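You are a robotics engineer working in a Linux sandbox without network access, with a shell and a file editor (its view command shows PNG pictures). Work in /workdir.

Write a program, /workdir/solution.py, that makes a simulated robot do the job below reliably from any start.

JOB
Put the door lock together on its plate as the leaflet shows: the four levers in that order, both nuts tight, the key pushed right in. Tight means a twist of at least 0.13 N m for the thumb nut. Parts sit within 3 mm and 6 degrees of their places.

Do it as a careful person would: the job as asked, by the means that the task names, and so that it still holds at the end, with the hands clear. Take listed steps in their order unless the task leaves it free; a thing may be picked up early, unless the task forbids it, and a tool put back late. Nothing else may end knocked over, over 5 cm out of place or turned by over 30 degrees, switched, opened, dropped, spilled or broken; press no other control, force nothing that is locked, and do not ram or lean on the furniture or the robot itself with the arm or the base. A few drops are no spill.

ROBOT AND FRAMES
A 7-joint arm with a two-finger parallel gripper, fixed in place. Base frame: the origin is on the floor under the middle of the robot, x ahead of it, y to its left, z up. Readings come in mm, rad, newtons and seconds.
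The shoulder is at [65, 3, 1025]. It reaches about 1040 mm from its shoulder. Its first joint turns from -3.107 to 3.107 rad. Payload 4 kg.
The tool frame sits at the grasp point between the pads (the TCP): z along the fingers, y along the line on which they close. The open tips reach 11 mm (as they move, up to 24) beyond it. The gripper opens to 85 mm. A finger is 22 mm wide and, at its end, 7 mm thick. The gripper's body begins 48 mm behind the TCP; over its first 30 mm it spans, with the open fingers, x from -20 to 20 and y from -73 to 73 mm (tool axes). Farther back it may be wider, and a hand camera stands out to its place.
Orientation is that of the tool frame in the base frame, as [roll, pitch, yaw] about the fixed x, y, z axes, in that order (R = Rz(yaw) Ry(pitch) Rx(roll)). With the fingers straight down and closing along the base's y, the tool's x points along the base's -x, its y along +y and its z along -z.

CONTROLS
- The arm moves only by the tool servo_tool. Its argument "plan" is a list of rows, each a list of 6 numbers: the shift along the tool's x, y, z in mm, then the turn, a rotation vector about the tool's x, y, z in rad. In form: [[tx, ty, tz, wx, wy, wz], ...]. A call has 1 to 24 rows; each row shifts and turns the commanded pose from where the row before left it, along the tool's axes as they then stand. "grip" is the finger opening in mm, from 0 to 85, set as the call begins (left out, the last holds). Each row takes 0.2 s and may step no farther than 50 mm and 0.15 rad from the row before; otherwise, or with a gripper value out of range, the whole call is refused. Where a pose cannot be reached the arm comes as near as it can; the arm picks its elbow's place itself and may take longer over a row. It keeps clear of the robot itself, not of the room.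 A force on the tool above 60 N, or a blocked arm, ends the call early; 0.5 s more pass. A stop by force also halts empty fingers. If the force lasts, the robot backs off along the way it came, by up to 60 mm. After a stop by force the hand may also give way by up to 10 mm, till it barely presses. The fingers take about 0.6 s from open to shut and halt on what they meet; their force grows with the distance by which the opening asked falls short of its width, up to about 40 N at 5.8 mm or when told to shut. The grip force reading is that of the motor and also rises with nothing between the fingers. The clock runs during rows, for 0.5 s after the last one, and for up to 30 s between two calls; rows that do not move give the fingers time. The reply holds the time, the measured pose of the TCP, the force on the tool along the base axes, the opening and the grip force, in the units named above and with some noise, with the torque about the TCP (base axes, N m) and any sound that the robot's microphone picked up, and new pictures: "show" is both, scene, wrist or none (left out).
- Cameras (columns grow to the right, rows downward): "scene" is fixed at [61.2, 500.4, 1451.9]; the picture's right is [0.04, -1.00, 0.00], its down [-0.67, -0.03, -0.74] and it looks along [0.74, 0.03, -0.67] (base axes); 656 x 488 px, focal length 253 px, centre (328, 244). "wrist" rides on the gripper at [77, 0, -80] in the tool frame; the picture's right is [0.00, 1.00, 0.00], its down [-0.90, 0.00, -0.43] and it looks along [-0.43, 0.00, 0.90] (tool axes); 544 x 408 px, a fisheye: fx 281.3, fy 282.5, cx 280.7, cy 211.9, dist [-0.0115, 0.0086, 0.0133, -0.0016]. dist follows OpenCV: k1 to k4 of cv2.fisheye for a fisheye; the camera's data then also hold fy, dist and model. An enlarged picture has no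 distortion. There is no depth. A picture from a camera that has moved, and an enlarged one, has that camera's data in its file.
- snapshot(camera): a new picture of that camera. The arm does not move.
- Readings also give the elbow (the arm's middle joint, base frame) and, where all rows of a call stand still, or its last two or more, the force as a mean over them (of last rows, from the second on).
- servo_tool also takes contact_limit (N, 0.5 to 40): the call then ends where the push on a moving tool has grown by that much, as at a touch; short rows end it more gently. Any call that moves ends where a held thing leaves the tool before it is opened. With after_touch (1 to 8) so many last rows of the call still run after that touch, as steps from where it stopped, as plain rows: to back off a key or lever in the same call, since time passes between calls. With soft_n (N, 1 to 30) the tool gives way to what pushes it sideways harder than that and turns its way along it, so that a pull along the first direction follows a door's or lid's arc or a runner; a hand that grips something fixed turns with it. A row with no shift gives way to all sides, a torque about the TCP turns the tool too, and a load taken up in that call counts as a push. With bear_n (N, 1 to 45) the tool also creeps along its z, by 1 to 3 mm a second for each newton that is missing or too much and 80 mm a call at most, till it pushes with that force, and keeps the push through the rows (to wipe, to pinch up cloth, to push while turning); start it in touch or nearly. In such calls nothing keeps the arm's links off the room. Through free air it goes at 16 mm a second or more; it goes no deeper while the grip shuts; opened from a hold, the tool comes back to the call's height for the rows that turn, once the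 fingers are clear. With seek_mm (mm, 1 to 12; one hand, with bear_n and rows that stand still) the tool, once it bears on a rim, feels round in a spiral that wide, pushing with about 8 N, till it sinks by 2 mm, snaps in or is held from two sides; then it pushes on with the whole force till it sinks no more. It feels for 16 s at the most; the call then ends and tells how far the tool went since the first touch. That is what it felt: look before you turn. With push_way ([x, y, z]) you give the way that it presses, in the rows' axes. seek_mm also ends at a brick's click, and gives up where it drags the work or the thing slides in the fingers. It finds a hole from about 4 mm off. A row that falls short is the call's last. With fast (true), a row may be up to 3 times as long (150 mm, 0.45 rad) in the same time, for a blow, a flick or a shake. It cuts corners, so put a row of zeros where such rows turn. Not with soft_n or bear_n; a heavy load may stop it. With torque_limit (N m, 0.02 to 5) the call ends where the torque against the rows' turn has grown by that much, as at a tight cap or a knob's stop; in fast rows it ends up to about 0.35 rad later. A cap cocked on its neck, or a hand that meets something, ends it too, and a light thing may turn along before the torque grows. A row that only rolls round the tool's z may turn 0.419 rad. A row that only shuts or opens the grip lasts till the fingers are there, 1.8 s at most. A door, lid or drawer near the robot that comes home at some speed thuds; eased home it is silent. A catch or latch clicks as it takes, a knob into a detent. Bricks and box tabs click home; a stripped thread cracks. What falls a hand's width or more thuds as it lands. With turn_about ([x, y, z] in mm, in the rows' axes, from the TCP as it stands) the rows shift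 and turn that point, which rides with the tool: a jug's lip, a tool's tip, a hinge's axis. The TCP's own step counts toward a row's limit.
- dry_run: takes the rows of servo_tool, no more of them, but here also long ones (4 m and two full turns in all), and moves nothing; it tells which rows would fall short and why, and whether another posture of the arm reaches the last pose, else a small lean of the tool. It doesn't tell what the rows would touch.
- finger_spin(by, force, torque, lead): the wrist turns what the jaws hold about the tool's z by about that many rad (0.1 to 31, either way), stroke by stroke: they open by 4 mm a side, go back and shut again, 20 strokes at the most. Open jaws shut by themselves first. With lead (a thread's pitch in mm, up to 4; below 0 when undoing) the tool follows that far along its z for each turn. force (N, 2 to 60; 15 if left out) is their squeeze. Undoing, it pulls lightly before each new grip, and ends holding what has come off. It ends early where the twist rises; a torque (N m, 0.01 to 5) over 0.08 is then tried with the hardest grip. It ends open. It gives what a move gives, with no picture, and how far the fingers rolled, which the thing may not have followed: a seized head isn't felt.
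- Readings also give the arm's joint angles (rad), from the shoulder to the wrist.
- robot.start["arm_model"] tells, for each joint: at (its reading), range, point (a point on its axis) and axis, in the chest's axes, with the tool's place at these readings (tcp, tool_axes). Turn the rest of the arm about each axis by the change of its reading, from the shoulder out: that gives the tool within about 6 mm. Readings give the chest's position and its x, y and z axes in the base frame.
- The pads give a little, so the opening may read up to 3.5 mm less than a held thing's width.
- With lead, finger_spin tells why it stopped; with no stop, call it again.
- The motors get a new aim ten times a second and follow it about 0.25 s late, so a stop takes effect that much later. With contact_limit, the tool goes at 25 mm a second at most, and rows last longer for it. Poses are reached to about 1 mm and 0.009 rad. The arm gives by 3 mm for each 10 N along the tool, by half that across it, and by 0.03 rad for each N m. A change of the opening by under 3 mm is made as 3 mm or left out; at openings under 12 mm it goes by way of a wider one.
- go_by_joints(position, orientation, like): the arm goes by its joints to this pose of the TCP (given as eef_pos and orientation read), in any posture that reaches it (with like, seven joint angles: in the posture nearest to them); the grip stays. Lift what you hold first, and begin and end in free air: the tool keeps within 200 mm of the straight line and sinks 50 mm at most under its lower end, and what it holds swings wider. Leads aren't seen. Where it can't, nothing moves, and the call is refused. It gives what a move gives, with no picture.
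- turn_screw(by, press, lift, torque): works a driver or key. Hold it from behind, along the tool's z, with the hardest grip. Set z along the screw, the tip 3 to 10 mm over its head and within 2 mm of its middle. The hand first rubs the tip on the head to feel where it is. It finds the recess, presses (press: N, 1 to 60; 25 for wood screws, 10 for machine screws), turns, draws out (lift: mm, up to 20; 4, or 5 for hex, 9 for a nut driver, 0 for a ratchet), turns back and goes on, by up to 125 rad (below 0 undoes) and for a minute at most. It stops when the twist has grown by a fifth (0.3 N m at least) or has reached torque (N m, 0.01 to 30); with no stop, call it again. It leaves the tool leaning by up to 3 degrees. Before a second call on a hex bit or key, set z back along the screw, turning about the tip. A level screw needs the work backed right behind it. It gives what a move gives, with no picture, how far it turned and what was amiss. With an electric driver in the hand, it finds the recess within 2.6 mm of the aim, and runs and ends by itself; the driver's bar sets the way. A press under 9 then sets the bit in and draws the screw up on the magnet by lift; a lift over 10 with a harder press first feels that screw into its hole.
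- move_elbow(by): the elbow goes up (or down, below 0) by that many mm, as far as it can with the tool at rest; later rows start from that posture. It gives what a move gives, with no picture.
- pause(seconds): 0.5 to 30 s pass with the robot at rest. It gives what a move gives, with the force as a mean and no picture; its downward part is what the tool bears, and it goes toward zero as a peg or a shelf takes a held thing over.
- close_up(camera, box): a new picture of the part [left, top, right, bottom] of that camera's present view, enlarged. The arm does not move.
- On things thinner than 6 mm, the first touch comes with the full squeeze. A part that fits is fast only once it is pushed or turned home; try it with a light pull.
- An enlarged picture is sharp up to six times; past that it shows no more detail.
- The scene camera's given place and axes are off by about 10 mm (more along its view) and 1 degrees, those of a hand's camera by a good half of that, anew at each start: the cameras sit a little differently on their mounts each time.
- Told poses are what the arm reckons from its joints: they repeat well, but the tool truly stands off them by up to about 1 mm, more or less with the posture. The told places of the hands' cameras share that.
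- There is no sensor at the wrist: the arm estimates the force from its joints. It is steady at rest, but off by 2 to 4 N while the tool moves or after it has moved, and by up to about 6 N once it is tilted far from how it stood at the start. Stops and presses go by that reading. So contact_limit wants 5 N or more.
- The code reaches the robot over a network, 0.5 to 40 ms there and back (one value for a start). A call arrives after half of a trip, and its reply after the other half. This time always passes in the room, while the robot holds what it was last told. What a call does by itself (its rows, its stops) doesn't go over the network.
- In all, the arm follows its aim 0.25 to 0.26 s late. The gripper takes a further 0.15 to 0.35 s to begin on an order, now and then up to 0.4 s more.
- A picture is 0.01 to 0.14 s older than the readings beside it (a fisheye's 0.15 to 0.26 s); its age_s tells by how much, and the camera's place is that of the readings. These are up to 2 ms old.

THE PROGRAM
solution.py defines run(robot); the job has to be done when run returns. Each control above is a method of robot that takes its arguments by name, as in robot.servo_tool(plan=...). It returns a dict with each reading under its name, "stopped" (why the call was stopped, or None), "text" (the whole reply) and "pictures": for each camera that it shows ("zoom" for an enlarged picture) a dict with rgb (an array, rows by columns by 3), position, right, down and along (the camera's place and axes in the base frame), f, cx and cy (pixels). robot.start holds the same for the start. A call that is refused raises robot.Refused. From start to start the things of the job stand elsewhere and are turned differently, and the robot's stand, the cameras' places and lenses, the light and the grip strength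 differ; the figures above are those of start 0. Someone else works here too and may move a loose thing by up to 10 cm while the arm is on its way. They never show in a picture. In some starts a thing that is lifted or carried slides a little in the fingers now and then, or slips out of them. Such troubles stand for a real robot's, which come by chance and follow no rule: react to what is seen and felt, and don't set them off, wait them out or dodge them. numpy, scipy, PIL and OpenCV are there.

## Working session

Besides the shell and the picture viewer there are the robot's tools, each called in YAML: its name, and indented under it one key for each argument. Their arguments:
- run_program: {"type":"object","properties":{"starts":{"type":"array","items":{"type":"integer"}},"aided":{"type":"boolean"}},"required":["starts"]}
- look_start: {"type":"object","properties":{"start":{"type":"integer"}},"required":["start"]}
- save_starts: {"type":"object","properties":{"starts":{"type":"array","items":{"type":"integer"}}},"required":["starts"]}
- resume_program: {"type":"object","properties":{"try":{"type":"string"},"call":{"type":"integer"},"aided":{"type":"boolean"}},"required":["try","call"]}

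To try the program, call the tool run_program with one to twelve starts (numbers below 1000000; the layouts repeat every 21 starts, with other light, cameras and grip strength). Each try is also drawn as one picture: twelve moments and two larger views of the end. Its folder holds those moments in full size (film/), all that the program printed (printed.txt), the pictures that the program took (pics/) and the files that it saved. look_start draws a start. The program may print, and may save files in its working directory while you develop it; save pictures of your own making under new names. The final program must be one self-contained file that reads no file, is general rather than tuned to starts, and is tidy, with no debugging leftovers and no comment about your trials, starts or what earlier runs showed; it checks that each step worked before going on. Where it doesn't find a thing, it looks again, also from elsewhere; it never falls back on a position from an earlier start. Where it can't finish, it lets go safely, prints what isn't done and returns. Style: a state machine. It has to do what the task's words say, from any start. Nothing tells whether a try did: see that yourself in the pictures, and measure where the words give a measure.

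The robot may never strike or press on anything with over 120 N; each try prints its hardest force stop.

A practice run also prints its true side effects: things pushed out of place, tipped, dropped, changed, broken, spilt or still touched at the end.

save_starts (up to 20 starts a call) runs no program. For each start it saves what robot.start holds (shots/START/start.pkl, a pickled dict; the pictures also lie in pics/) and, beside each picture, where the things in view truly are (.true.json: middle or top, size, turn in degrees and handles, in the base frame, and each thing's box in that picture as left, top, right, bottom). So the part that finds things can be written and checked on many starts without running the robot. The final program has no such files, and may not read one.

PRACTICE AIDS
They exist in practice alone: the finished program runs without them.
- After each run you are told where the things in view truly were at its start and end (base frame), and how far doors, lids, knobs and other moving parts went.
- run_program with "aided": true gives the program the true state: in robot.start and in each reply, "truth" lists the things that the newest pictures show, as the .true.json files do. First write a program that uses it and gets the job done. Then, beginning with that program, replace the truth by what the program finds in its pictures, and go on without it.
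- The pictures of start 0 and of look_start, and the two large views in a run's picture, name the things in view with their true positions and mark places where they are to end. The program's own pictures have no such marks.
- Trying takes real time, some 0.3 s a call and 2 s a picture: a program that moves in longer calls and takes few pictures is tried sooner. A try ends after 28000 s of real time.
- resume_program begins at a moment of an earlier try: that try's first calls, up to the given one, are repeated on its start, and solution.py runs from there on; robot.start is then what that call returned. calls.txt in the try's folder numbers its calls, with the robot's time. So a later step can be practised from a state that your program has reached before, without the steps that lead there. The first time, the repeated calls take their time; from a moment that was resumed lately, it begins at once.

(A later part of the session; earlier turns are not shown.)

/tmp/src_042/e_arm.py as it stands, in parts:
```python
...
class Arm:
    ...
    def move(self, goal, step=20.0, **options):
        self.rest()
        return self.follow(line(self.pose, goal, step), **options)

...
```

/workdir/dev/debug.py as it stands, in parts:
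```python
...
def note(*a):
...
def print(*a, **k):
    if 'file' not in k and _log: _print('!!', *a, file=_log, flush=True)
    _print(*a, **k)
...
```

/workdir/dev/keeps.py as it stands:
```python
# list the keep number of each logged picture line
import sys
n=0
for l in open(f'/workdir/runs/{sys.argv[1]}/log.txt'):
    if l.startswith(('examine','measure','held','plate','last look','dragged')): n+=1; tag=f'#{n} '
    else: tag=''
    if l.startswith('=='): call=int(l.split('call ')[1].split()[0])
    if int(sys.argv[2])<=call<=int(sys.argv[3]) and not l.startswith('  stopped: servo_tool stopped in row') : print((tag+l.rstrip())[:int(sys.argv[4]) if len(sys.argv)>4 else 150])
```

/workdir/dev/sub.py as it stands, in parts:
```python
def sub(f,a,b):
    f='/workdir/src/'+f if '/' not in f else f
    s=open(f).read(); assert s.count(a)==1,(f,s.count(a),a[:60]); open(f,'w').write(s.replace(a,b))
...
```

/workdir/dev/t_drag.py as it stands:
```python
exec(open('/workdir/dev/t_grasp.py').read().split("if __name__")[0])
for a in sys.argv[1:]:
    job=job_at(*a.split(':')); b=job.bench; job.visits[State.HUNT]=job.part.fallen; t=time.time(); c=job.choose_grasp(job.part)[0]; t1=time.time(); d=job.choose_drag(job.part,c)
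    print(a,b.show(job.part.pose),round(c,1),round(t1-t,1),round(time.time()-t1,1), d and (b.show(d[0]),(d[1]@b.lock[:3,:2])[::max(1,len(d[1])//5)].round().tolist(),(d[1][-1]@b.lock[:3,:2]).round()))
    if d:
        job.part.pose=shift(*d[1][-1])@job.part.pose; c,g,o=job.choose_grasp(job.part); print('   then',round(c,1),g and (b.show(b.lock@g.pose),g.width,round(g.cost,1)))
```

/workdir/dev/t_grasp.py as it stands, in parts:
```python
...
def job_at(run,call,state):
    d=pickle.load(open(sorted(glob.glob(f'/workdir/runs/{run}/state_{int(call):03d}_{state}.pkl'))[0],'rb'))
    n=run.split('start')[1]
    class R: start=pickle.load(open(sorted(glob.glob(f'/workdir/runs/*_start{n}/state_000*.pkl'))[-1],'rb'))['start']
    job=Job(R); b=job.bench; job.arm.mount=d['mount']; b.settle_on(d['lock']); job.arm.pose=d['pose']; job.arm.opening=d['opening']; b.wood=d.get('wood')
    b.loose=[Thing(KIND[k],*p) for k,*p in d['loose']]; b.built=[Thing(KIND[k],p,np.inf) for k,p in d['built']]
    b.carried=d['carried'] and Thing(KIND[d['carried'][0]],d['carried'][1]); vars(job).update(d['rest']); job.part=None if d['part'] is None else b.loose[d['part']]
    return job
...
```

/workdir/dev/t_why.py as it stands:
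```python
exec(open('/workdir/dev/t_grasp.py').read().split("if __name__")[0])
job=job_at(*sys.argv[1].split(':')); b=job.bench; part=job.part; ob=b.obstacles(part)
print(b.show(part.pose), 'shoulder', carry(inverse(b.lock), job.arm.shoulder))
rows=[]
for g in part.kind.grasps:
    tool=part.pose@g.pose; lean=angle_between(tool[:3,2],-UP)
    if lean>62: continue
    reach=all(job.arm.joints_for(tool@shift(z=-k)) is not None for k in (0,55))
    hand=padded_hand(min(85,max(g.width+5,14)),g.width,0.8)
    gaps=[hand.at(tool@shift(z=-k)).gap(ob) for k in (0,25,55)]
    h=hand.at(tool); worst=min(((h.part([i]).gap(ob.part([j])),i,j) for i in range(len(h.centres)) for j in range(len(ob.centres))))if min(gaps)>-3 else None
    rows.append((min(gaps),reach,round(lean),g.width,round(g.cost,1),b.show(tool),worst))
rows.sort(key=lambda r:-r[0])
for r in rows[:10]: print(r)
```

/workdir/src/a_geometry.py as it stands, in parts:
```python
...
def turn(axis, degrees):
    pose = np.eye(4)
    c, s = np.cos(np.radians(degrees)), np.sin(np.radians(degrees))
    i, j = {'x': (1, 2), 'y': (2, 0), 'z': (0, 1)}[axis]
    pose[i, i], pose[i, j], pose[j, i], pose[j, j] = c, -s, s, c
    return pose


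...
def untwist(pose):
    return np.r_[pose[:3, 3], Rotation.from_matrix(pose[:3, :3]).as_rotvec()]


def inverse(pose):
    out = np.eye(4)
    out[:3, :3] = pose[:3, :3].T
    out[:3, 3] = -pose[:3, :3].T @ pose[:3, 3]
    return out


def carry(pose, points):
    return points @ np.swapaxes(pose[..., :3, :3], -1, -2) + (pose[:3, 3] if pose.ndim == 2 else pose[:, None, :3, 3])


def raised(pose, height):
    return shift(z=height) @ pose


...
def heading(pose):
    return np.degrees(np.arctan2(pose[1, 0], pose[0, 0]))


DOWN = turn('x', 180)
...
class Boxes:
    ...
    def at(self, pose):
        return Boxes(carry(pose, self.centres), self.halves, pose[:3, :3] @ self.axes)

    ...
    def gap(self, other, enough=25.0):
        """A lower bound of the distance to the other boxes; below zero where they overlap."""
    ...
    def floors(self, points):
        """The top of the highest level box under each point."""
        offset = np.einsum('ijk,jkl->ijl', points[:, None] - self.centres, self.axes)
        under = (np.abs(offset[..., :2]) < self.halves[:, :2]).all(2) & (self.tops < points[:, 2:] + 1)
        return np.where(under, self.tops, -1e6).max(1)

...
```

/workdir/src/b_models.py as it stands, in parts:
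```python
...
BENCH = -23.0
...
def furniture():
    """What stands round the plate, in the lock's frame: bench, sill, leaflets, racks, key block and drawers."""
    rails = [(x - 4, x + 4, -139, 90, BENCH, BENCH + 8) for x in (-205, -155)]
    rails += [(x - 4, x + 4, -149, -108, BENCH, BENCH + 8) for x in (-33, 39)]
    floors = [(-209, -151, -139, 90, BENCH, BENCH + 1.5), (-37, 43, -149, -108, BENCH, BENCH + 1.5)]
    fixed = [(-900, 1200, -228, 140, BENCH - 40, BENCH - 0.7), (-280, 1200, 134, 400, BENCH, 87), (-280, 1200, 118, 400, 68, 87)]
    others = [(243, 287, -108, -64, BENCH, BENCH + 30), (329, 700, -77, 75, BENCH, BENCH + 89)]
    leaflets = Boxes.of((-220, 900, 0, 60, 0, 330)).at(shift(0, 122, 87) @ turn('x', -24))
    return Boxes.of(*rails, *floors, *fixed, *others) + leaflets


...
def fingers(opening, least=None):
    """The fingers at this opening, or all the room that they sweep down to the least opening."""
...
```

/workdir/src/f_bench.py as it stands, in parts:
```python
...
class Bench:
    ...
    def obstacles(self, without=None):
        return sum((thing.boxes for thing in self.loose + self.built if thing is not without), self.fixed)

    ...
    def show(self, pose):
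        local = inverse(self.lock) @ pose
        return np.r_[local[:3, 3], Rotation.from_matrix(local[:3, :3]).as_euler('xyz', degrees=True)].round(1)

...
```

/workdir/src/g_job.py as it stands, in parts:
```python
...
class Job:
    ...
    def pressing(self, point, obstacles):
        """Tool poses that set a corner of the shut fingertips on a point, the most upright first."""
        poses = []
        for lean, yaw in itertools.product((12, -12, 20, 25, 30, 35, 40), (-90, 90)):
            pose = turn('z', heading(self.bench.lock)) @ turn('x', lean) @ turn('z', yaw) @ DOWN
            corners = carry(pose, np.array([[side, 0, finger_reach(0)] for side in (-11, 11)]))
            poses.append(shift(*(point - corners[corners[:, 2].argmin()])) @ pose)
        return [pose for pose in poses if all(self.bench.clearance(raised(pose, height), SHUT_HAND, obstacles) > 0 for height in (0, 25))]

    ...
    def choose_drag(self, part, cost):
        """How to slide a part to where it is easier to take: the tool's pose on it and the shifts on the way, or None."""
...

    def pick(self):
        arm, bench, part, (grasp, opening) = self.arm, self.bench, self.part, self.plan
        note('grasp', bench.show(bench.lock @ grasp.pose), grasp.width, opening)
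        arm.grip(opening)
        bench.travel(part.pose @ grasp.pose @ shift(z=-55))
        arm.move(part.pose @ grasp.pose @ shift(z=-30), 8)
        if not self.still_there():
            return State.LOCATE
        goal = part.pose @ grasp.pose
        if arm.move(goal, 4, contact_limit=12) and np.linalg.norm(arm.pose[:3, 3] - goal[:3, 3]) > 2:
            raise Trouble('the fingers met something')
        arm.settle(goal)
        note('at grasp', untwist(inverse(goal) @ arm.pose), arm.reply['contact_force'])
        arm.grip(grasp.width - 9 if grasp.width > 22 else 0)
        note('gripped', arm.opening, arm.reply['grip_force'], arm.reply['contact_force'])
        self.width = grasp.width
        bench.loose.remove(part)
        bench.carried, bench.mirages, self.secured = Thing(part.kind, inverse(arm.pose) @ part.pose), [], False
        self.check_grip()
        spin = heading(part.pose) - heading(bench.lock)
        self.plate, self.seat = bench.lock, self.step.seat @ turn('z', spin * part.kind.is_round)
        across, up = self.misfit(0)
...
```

```bash
cd /workdir; grep -m2 "measure cover" runs/045_start18/log.txt | cut -c1-150; f=$(ls runs/045_start18/state*RECOVER* | head -1); n=$(echo $f | sed 's/.*state_0*\([0-9]*\)_.*/\1/'); echo $n; python3 dev/t_why.py 045_start18:$n:RECOVER | cut -c1-200 | head -5; echo; awk '/== LOCATE copper/{f=1} /== LOCATE black/{f=0} f' runs/045_start33/log.txt | grep -v "^check\|^examine.*T:OFF" | cut -c1-150
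```

```text
measure cover 0.7 [273.1  39.4 -24.    0.2   0.1  97.4] 2 True T:ok d=[-0.5 -0.9 -0.2] tilt=0/0 yaw+0
measure cover 0.66 [273.1  39.3 -23.9   0.5   0.   97.4] 3 True T:ok d=[-0.5 -1.  -0.1] tilt=0/0 yaw+0
434
[273.2  39.4 -23.    0.    0.   97.4] shoulder [ -18.5  -556.28  261.48]
(np.float64(-15.423657596685246), True, 0, 58, np.float64(2.6), array([269.3,  69.1,   2.3, 180. ,  -0. , -82.6]), None)
(np.float64(-15.423657596685246), True, 0, 58, np.float64(3.2), array([269.3,  69.1,   9.3, 180. ,  -0. , -82.6]), None)
(np.float64(-16.256071840284932), False, 10, 58, np.float64(3.0), array([271. ,  56. ,  10.9, 180. , -10. , -82.6]), None)
(np.float64(-16.299470618912352), False, 10, 58, np.float64(2.4), array([271.1,  55.7,   3.9, 180. , -10. , -82.6]), None)

== LOCATE copper lever t=346 call 191 cpu 16
measure copper lever 1.07 [-205.7  100.2  -18.5  -22.6   -2.5   -6. ] 2 True T:ok d=[ 1.2 -0.3  0.7] tilt=22/22 yaw+0
plan 24.08 True
== DRAG copper lever t=366 call 201 cpu 17
drag [-155.8   90.3   14.  -180.    20.   -90. ] [ -0. -84.   0.] 15
last look 1.12 [ 0.12 -0.36 -0.07  0.   -0.   -0.  ]
dragged False [2.9, 2.3, 2.6]
== LOCATE copper lever t=389 call 209 cpu 17
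measure copper lever 0.4 [-199.7   31.   -14.1   18.8   -0.1  -19.8] 2 True T:ok d=[-1.8 -1.5  1.5] tilt=18/0 yaw+7
!! locate: the copper lever is no longer in its place
examine copper lever 50 1.01 [-197.5   36.5  -14.8   -1.     0.1  -27.5] True T:ok d=[ 0.5 -0.1  1.4] tilt=1/0 yaw+0
== LOCATE copper lever t=400 call 220 cpu 18
measure copper lever 0.98 [-196.9   36.6  -15.    -0.5   -0.   -27.5] 2 True T:ok d=[ 0.9 -0.4  1.3] tilt=0/0 yaw+0
plan 3.78 False
== PICK copper lever t=408 call 227 cpu 19
grasp [ 34.  -2.  24. 180.   0.   0.] 25 37
last look 1.13 [-0.26 -0.53  0.03  0.    0.   -0.  ]
at grasp [ 0.07  0.14 -0.48 -0.01 -0.   -0.  ] [-0.3, -0.8, -0.8]
gripped 15.8 0.1 [-0.3, 0.1, 2.8]
!! pick: the copper lever is not in the fingers
== RECOVER copper lever t=438 call 239 cpu 19
== HUNT copper lever t=443 call 241 cpu 19
measure copper lever 1.04 [-194.5   43.2  -15.3   -0.3    0.1  -27.9] 2 True T:ok d=[ 0.1 -0.5  0.9] tilt=0/0 yaw+0
== LOCATE copper lever t=459 call 248 cpu 20
measure copper lever 0.96 [-194.2   43.3  -15.    -0.2   -0.2  -28. ] 3 True T:ok d=[ 0.4 -0.6  1.4] tilt=0/0 yaw+0
plan 3.77 False
== PICK copper lever t=480 call 260 cpu 23
grasp [ 34.  -2.  24. 180.   0.   0.] 25 37
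last look 1.14 [-0.2  -0.48  0.1   0.    0.    0.  ]
at grasp [ 0.17 -0.3   0.16 -0.01 -0.   -0.  ] [0.9, 0.1, -0.9]
gripped 15.8 0.3 [1.6, 0.1, 2.7]
!! pick: the copper lever is not in the fingers
== RECOVER copper lever t=507 call 273 cpu 23
== HUNT copper lever t=512 call 275 cpu 23
measure copper lever 1.08 [-190.9   51.4  -15.    -0.8   -0.   -26.1] 2 True T:ok d=[0.3 0.  1.4] tilt=0/0 yaw+0
== LOCATE copper lever t=527 call 282 cpu 23
measure copper lever 0.95 [-190.8   51.4  -15.1   -0.4   -0.2  -26.2] 3 True T:ok d=[ 0.3 -0.1  1.3] tilt=0/0 yaw+0
plan 3.78 False
== PICK copper lever t=550 call 294 cpu 27
grasp [ 34.  -2.  24. 180.   0.   0.] 25 37
last look 1.15 [-0.3  -0.55  0.05  0.    0.    0.  ]
at grasp [ 0.37 -0.18 -0.25 -0.   -0.    0.  ] [0.3, -0.9, -0.9]
gripped 25.1 31.8 [0.2, -1.1, -0.3]
== ALIGN copper lever t=578 call 308 cpu 27
  stopped: servo_tool stopped in row 1: the held thing left the tool; the commanded pose is now the measured one
  DROP at [-162.5   34.8   23.9] 16.8
!! align: the arm was stopped on its way
== RECOVER copper lever t=580 call 310 cpu 27
== HUNT copper lever t=588 call 313 cpu 27
measure copper lever 0.55 [-187.2   56.4  -12.8    3.2   -2.1  -22.2] 2 True T:OFF d=[ 0.1 -0.5  4.4] tilt=3/8 yaw+1
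== LOCATE copper lever t=602 call 320 cpu 27
measure copper lever 0.94 [-186.    56.9  -19.2    3.    -7.8  -22.8] 3 True T:ok d=[ 0.8 -0.7  0.7] tilt=8/8 yaw+0
plan 5.04 False
== PICK copper lever t=624 call 333 cpu 31
grasp [ 39.  -2.  24. 180.   0.   0.] 25 37
last look 1.14 [-0.26 -0.45  0.11  0.    0.    0.  ]
at grasp [ 0.06 -0.17 -0.08  0.    0.   -0.  ] [0.8, -0.7, -1.6]
gripped 15.8 0.2 [0.2, -1.4, 1.9]
!! pick: the copper lever is not in the fingers
== RECOVER copper lever t=646 call 343 cpu 31
== HUNT copper lever t=651 call 345 cpu 31
measure copper lever 0.98 [-184.2   63.6  -19.1    3.    -8.1  -23.1] 2 True T:ok d=[ 0.7 -0.2  0.9] tilt=8/9 yaw+0
== LOCATE copper lever t=666 call 352 cpu 31
measure copper lever 0.96 [-184.    63.7  -19.1    3.5   -8.1  -23.1] 3 True T:ok d=[ 1.  -0.2  0.9] tilt=8/9 yaw+0
plan 5.6 False
== PICK copper lever t=688 call 365 cpu 35
grasp [ 45.3  -2.   24.  180.   10.    0. ] 25 37
last look 1.15 [-0.2  -0.48  0.01  0.   -0.   -0.  ]
at grasp [ 0.42 -0.36  0.58  0.   -0.    0.  ] [1.2, -0.9, 0.1]
gripped 24.8 32.7 [1.2, -0.7, 0.2]
== ALIGN copper lever t=716 call 379 cpu 35
held 1.12 [-0.31 -0.16  0.45  0.06 -0.35  0.22] T:ok d=[0.1 0.6 0.1] tilt=0/1 yaw+0
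plate 1.14 [ 0.13  0.08  0.16  0.   -0.   -0.01]
== INSERT copper lever t=724 call 384 cpu 35
held 1.06 [-0.02  0.05  0.07  0.11 -0.55  0.08] T:ok d=[ 0.3 -0.1  1.1] tilt=0/0 yaw+0
inserted False 2.4 [-0.01  0.19  0.83] [1.6, -0.9, 0.0] misfit 0.35 -1.09
== RELEASE copper lever t=731 call 389 cpu 35
== CHECK copper lever t=737 call 391 cpu 35
measure copper lever 1.01 [-33.3  13.3   9.9  -0.2   0.2  -0.1] 2 True T:ok d=[ 1.5 -0.   1.1] tilt=0/0 yaw+0
```

```bash
cd /workdir && cat > dev/t_x.py <<'EOF'
exec(open('/workdir/dev/t_grasp.py').read().split("if __name__")[0])
job=job_at('045_start18',434,'RECOVER'); b=job.bench
o=job.slides; p=job.pressing
def sl(pose,point,sup):
    r=list(o(pose,point,sup)); print(len(r), b.show(pose), carry(inverse(b.lock),point), sup.floors(point[None])-b.lock[2,3]); return r
def pr(*a):
    r=p(*a); print('tools',len(r), carry(inverse(b.lock),a[0])); return r
job.slides=sl; job.pressing=pr
print(job.choose_drag(job.part,np.inf))
EOF
python3 dev/t_x.py; python3 dev/keeps.py 045_start18 415 436 120 | grep "^#" | head -3
```

```text
tools 0 [273.88  33.98   1.3 ]
574 [273.2  39.4 -23.7   0.    0.   97.4] [273.88  33.98 -10.5 ] [-23.7]
None
#85 measure sleeve 0.89 [ 44.5 -14.1   0.8   0.5  -0.2   0.4] 2 True T:ok d=[-0.1 -1.1  1.2] tilt=0/0 yaw+0
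#86 measure cover 0.7 [273.1  39.4 -24.    0.2   0.1  97.4] 2 True T:ok d=[-0.5 -0.9 -0.2] tilt=0/0 yaw+0
#87 measure cover 0.66 [273.1  39.3 -23.9   0.5   0.   97.4] 3 True T:ok d=[-0.5 -1.  -0.1] tilt=0/0 yaw+0
```

```bash
cd /workdir && python3 - <<'EOF'
exec(open('/workdir/dev/sub.py').read())
sub('b_models.py', "    others = [(243, 287, -108, -64, BENCH, BENCH + 30), (329, 700, -77, 75, BENCH, BENCH + 89)]\n", "    others = [(243, 287, -108, -64, BENCH, BENCH + 30)] + [(329, 700, y - 21, y + 21, BENCH, BENCH + 89) for y in (-56, 54)]\n")
sub('g_job.py', """        for lean, yaw in itertools.product((12, -12, 20, 25, 30, 35, 40), (-90, 90)):
            pose = turn('z', heading(self.bench.lock)) @ turn('x', lean) @ turn('z', yaw) @ DOWN
""", """        for side, lean, yaw in itertools.product((0, -45, 45, -90, 90), (12, -12, 20, 25, 30, 35, 40), (-90, 90)):
            pose = turn('z', heading(self.bench.lock) + side) @ turn('x', lean) @ turn('z', yaw) @ DOWN
""")
sub('g_job.py', """        note('at grasp', untwist(inverse(goal) @ arm.pose), arm.reply['contact_force'])
""", """        if fingers(opening, grasp.width).at(raised(goal, -1.5)).gap(bench.obstacles(part)) < 0:
            arm.move(raised(arm.pose, -1.3), 1)
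        note('at grasp', untwist(inverse(goal) @ arm.pose), arm.reply['contact_force'])
""")
sub('g_job.py', """    def pick(self):
""", """    def pick(self):
        \"\"\"Takes the part; fingertips that have no room to spare below go right down onto what it lies on.\"\"\"
""")
EOF
python3 dev/t_drag.py 045_start18:434:RECOVER | cut -c1-250; python3 dev/t_grasp.py 045_start18:434:RECOVER;  grep -B3 -A14 "cannot be made" runs/045_start0/log.txt | cut -c1-140 | head -30; for s in 16 19; do grep -B6 -A9 "does not go in" runs/045_start$s/log.txt | grep -v "^==" | cut -c1-130; echo; done
```

```text
045_start18:434:RECOVER [273.2  39.4 -23.    0.    0.   97.4] 5.4 0.0 0.2 (array([ 278. ,   38.1,   26.7, -180. ,   12. , -135. ]), [[0.0, 0.0], [-6.0, -6.0], [-6.0, -12.0], [-12.0, -18.0], [-18.0, -24.0], [-24.0, -30.0]], array([-24., -30.]))
   then 0.2 (array([  0. ,   0. ,  25.3, 180. ,   0. , 180. ]), 58, np.float64(0.1))
045_start18:434:RECOVER [273.2  39.4 -23.    0.    0.   97.4] 5.4 (array([-32.9,   0. ,  27.8, 180. ,  20. , 180. ]), 58, np.float64(4.7), 70, 'lean', 20, True) 0.0
gripped 18.4 39.6 [-1.8, 1.9, -0.7]
== ALIGN left nut t=728 call 395 cpu 25
held 0.7 [-0.26 -0.37 -0.41  0.   -4.67  0.  ] T:OFF d=[ -3.1  -2.6 -45.1] tilt=4/3 yaw+0
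!! align: the nut cannot be made out in the fingers
== RECOVER left nut t=735 call 398 cpu 27
== ALIGN left nut t=737 call 399 cpu 27
held 0.64 [  0.81   0.02   4.88   0.01 -11.79  -0.  ] T:OFF d=[ -2.2  -2.  -50.4] tilt=11/3 yaw+0
!! align: the nut cannot be made out in the fingers
== RECOVER left nut t=742 call 403 cpu 29
== ALIGN left nut t=745 call 404 cpu 29
held 0.61 [-0.47 -0.31 -1.88 -0.01 -1.    0.01] T:OFF d=[ -3.4  -2.9 -43.7] tilt=1/3 yaw+0
!! align: the nut cannot be made out in the fingers
== RECOVER left nut t=748 call 407 cpu 30
== SET_DOWN left nut t=751 call 408 cpu 30
held 0.63 [-0.78 -0.3   0.19  0.    1.38  0.01] T:OFF d=[ -3.7  -3.1 -45.8] tilt=1/3 yaw+0
spot [-40. -80. -23.   0.   0.   0.] 0.02 [ -40.1  -79.8    4.  -180.    -0.   180. ] [np.float64(-1.4)]
== HUNT left nut t=768 call 414 cpu 33
examine nut 134 1.03 [-45.8 -83.7 -19.2   0.5  11.  147.2] True T:OFF d=[ 0.6 -0.4  4.1] tilt=10/0 yaw+0
== LOCATE left nut t=774 call 419 cpu 33
measure nut 1.08 [-47.3 -81.8 -23.2   0.4   0.1  -7.3] 3 True T:ok d=[1.2 0.4 0.2] tilt=0/0 yaw+0
check left nut 67.92 -48.0 False
plan 1.39 False
== PICK left nut t=797 call 432 cpu 34
grasp [  0.    0.   26.5 180.    0.  -35. ] 19 31
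last look 1.04 [-0.11 -0.13  0.02  0.   -0.   -0.  ]
at grasp [ 0.02 -0.05  0.12 -0.    0.   -0.  ] [-1.3, 2.8, 0.7]
held 1.13 [ 0.41  0.35 -0.36  0.07  0.1  -0.01] T:ok d=[-1.5  0.9  0.7] tilt=0/0 yaw+0
plate 0.85 [-0.32 -0.53  0.04  0.01  0.01 -0.02]
  stopped: servo_tool stopped in row 7: the force on the tool changed by as much as was asked; the commanded pose now lies on the 
held 1.13 [ 0.02  0.02 -0.08 -0.17 -0.84  0.07] T:ok d=[-0.8  0.5 -0.3] tilt=0/1 yaw+0
inserted True 1.0 [-10.56   0.01 -29.51] [1.1, -0.2, -0.1] misfit 0.36 31.37
!! insert: the left sleeve does not go in
held 1.15 [ 0.01 -0.05  0.01  0.   -0.06 -0.  ] T:ok d=[-0.8  0.4  0.3] tilt=0/0 yaw+0
plate 0.82 [-0.07 -0.36  0.01  0.01  0.01 -0.01]
held 0.89 [-0.23 -0.    0.01  0.13 -1.1  -0.04] T:ok d=[-0.7  0.3 -0.2] tilt=1/1 yaw+0
inserted False 1.0 [ 0.31 -0.07  0.46] [-2.9, -0.3, 1.4] misfit 0.39 -0.52

held 1.13 [0.01 0.74 0.66 0.   0.24 0.  ] T:ok d=[ 1.4 -0.6  0.8] tilt=0/0 yaw+0
plate 0.94 [ 0.43  0.09  0.09 -0.    0.   -0.01]
  stopped: servo_tool stopped in row 8: the force on the tool changed by as much as was asked; the commanded pose now lies on the 
held 1.15 [-0.06  0.04  0.1  -0.04  0.01 -0.  ] T:ok d=[1.2 0.2 0.8] tilt=0/0 yaw+0
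inserted True 1.0 [  0.22  -0.3  -32.08] [2.5, -1.1, 0.3] misfit 0.52 31.98
!! insert: the left sleeve does not go in
held 1.15 [ 0.09  0.01 -0.08 -0.01  0.03 -0.  ] T:ok d=[1.4 0.1 0.5] tilt=0/1 yaw+0
plate 1.06 [ 0.35  0.27  0.03  0.    0.   -0.01]
held 1.11 [ 0.12 -0.01 -0.09  0.01  0.11  0.  ] T:ok d=[1.1 0.4 0.6] tilt=0/0 yaw+0
inserted False 1.0 [-0.52  0.25  0.28] [0.0, -1.1, 0.4] misfit 0.5 -0.19
--
held 1.01 [ 0.15  0.21  0.01  0.06 -0.11 -0.14] T:ok d=[ 0.9 -0.2  0.3] tilt=0/0 yaw+0
plate 1.0 [-0.41 -0.25  0.02 -0.   -0.   -0.03]
  stopped: servo_tool stopped in row 19: the force on the tool changed by as much as was asked; the commanded pose now lies on the
held 1.02 [-0.03 -0.03 -0.03  0.12  0.06  0.02] T:ok d=[0.5 0.4 0.6] tilt=0/0 yaw+0
inserted True 0.3 [ -0.06  -0.25 -11.05] [0.7, -0.1, -0.9] misfit 0.51 11.11
!! insert: the cover does not go in
held 1.03 [ 0.08  0.02  0.01 -0.27  0.09 -0.01] T:ok d=[1.1 0.3 0.6] tilt=0/0 yaw+0
plate 1.0 [-0.15 -0.31  0.03 -0.   -0.   -0.03]
held 0.94 [ 0.09 -0.01  0.02 -0.27  0.06 -0.01] T:ok d=[1.4 0.2 0.2] tilt=0/0 yaw+0
inserted False 0.3 [-0.48 -0.14 -0.61] [0.9, -1.8, -2.5] misfit 0.59 0.95
```

```bash
cd /workdir && ls && wc -l src/*.py && cat dev/build.sh dev/inject.sh && cat dev/debug.py
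```

```text
dev
pics
runs
shots
solution.py
src
start0
  184 src/a_geometry.py
  213 src/b_models.py
  304 src/c_vision.py
  192 src/d_parts.py
  146 src/e_arm.py
  235 src/f_bench.py
  568 src/g_job.py
 1842 total
cd /workdir && cat src/[a-z]_*.py dev/debug.py > solution.py && OFFLINE=1 python3 solution.py
# inject.sh "python dict expression" ["flip set" [stop after]]
sh /workdir/dev/build.sh && python3 - "$1" "${2:-set()}" "${3:-99}" <<'PY'
import sys
s=open('/workdir/solution.py').read().replace('INJECT = {}','INJECT = '+sys.argv[1]).replace('FLIP = set()','FLIP = '+sys.argv[2]).replace('STOP_AFTER = 99','STOP_AFTER = '+sys.argv[3]); open('/workdir/solution.py','w').write(s)
PY


# ---- development only
import pickle, os, time, warnings; warnings.simplefilter("ignore")
np.set_printoptions(precision=2, suppress=True, linewidth=200)
_log = open('log.txt', 'w') if not os.environ.get('OFFLINE') else None
_n = [0]
_job = [None]
def note(*a):
    if a[0] == 'STATE':
        job = _job[0] = a[2]; b = job.bench
        a = ('==', a[1], job.step.name if len(b.built) < len(STEPS) else '', 't=%.0f' % job.arm.reply['time'], 'call', _calls[0], 'cpu %.0f' % time.process_time())
        if _log: pickle.dump(dict(state=a[1], call=_calls[0], lock=b.lock, mount=job.arm.mount, told=job.arm.told_mount, start={k: v for k, v in _start[0].items()}if _calls[0]==0 else None, pose=job.arm.pose, opening=job.arm.opening,
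                 wood=b.wood, loose=[(t.kind.name, t.pose, t.share, t.fallen) for t in b.loose], built=[(t.kind.name, t.pose) for t in b.built],
                 carried=b.carried and (b.carried.kind.name, b.carried.pose), part=b.loose.index(job.part) if job.part in b.loose else None,
                 rest={k: v for k, v in vars(job).items() if k not in ('robot', 'arm', 'bench', 'part', 'visits', 'plan')}), open('state_%03d_%s.pkl' % (_calls[0], a[1]), 'wb'))
    print(*[round(float(x), 2) if isinstance(x, (float, np.floating)) else x for x in a], file=_log, flush=True)
def keep(tag, kind, pictures, pose):
    _n[0] += 1
    if _log: pickle.dump((tag, kind and kind.name, [(p.data, p.tool, p.opening, p.mount) for p in pictures], pose), open('keep_%03d_%s.pkl' % (_n[0], tag), 'wb'))
_calls = [0]
_truth = [None]
def truth(kind, pose):
    if not _truth[0]: return ''
    m = carry(pose, kind.middle); same = [t for t in _truth[0] if t['name'].endswith(kind.name) and 'knurled' not in t['name'] and t['name'] not in ('hex key', 'allen key')]
    if not same: return 'T:none'
    t = min(same, key=lambda t: np.linalg.norm(m - t['centre'])); d = m - t['centre']
    return 'T:%s d=%s tilt=%d/%d yaw%+d' % ('ok' if np.linalg.norm(d) < 3 + 1.5 * (kind is KEY) else 'OFF', d.round(1), angle_between(pose[:3, 2], UP), t['tilt'], 0 if kind.is_round else wrap(heading(pose) - t['yaw']))
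_start = [None]
class _Counted:
    def __init__(s, r): s._r = r; s.start = r.start; s.Refused = r.Refused
    def __getattr__(s, k):
        def f(**kw):
            out = getattr(s._r, k)(**kw); _calls[0] += 1
            if out.get('truth'): _truth[0] = out['truth']
            if out.get('stopped'): note('  stopped:', k, out['stopped'])
            for line in out['text'].splitlines():
                if any(w in line for w in ('sound', 'heard', 'thud', 'click', 'microphone')): note('  sound:', line)
            if 'left the tool' in (out.get('stopped') or ''): note('  DROP at', _job[0].bench.show(shift(*out['eef_pos']))[:3], out['grip_width'])
            return out
        return f
_print = print
def print(*a, **k):
    if 'file' not in k and _log: _print('!!', *a, file=_log, flush=True)
    _print(*a, **k)
RESUME = None
def restore(job, d):
    b = job.bench; K = {k.name: k for k in KINDS}
    job.arm.mount = d['mount']; b.settle_on(d['lock'])
    b.wood = d["wood"] if "wood" in d else b.overlook()[1].wood; b.loose = [Thing(K[k], *p) for k, *p in d["loose"]]; b.built = [Thing(K[k], p, np.inf) for k, p in d["built"]]
    b.carried = d['carried'] and Thing(K[d['carried'][0]], d['carried'][1])
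    vars(job).update({k: v for k, v in d['rest'].items() if k not in ('setbacks', 'visits')}); job.part = None if d['part'] is None else b.loose[d['part']]
def run(robot):
    _start[0] = robot.start
    r = _Counted(robot)
    if RESUME:
        r.start, d = pickle.loads(__import__('base64').b64decode(RESUME))
        _start[0] = r.start
        job = Job(r); job.arm.note(robot.start); restore(job, d)
        _calls[0] = d['call']
        job.run(State[d['state']])
    else:
        Job(r).run()
INJECT = {}
import random
_rnd = random.Random(0)
_follow = Arm.follow
def _dropping_follow(self, poses, **options):
    job = _job[0]
    if INJECT and job and job.bench.carried and len(poses) > 3 and not options and INJECT.get(job.step.name, 0) > 0:
        INJECT[job.step.name] -= 1
        _rnd.seed(int(abs(_start[0]['eef_pos'][0] * 10)) + _calls[0])
        n = _rnd.choice([_rnd.randrange(1, len(poses)), _rnd.randrange(len(poses) * 2 // 3, len(poses))])
        _follow(self, poses[:n])
        note('  INJECTED drop at', job.bench.show(self.pose @ job.bench.carried.pose))
        _follow(self, poses[n:n + 2], grip=float(min(85, job.width + 12)))
        self.grip(max(0, job.width - 9) if job.width > 22 else 0)
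        return True
    return _follow(self, poses, **options)
Arm.follow = _dropping_follow
FLIP = set()
STOP_AFTER = 99
_seating, _set_down, _locate = Job.seating, Job.set_down, Job.locate
_rests = {k: k.rests for k in KINDS}
def _flip_locate(self):
    if len(self.bench.built) >= STOP_AFTER: return State.FINISH
    if self.step.name in FLIP: self.step.kind.rests = ((FLIPPED, 75), (UPRIGHT, 45)); self.visits[State.SET_DOWN] = 3
    return _locate(self)
def _flip_seating(self, *a, **k):
    return None if self.step.name in FLIP else _seating(self, *a, **k)
def _flip_set_down(self):
    out = _set_down(self)
    if self.step.name in FLIP: self.visits[State.SET_DOWN] = 0
    FLIP.discard(self.step.name); self.step.kind.rests = _rests[self.step.kind]
    return out
Job.seating, Job.set_down, Job.locate = _flip_seating, _flip_set_down, _flip_locate
```

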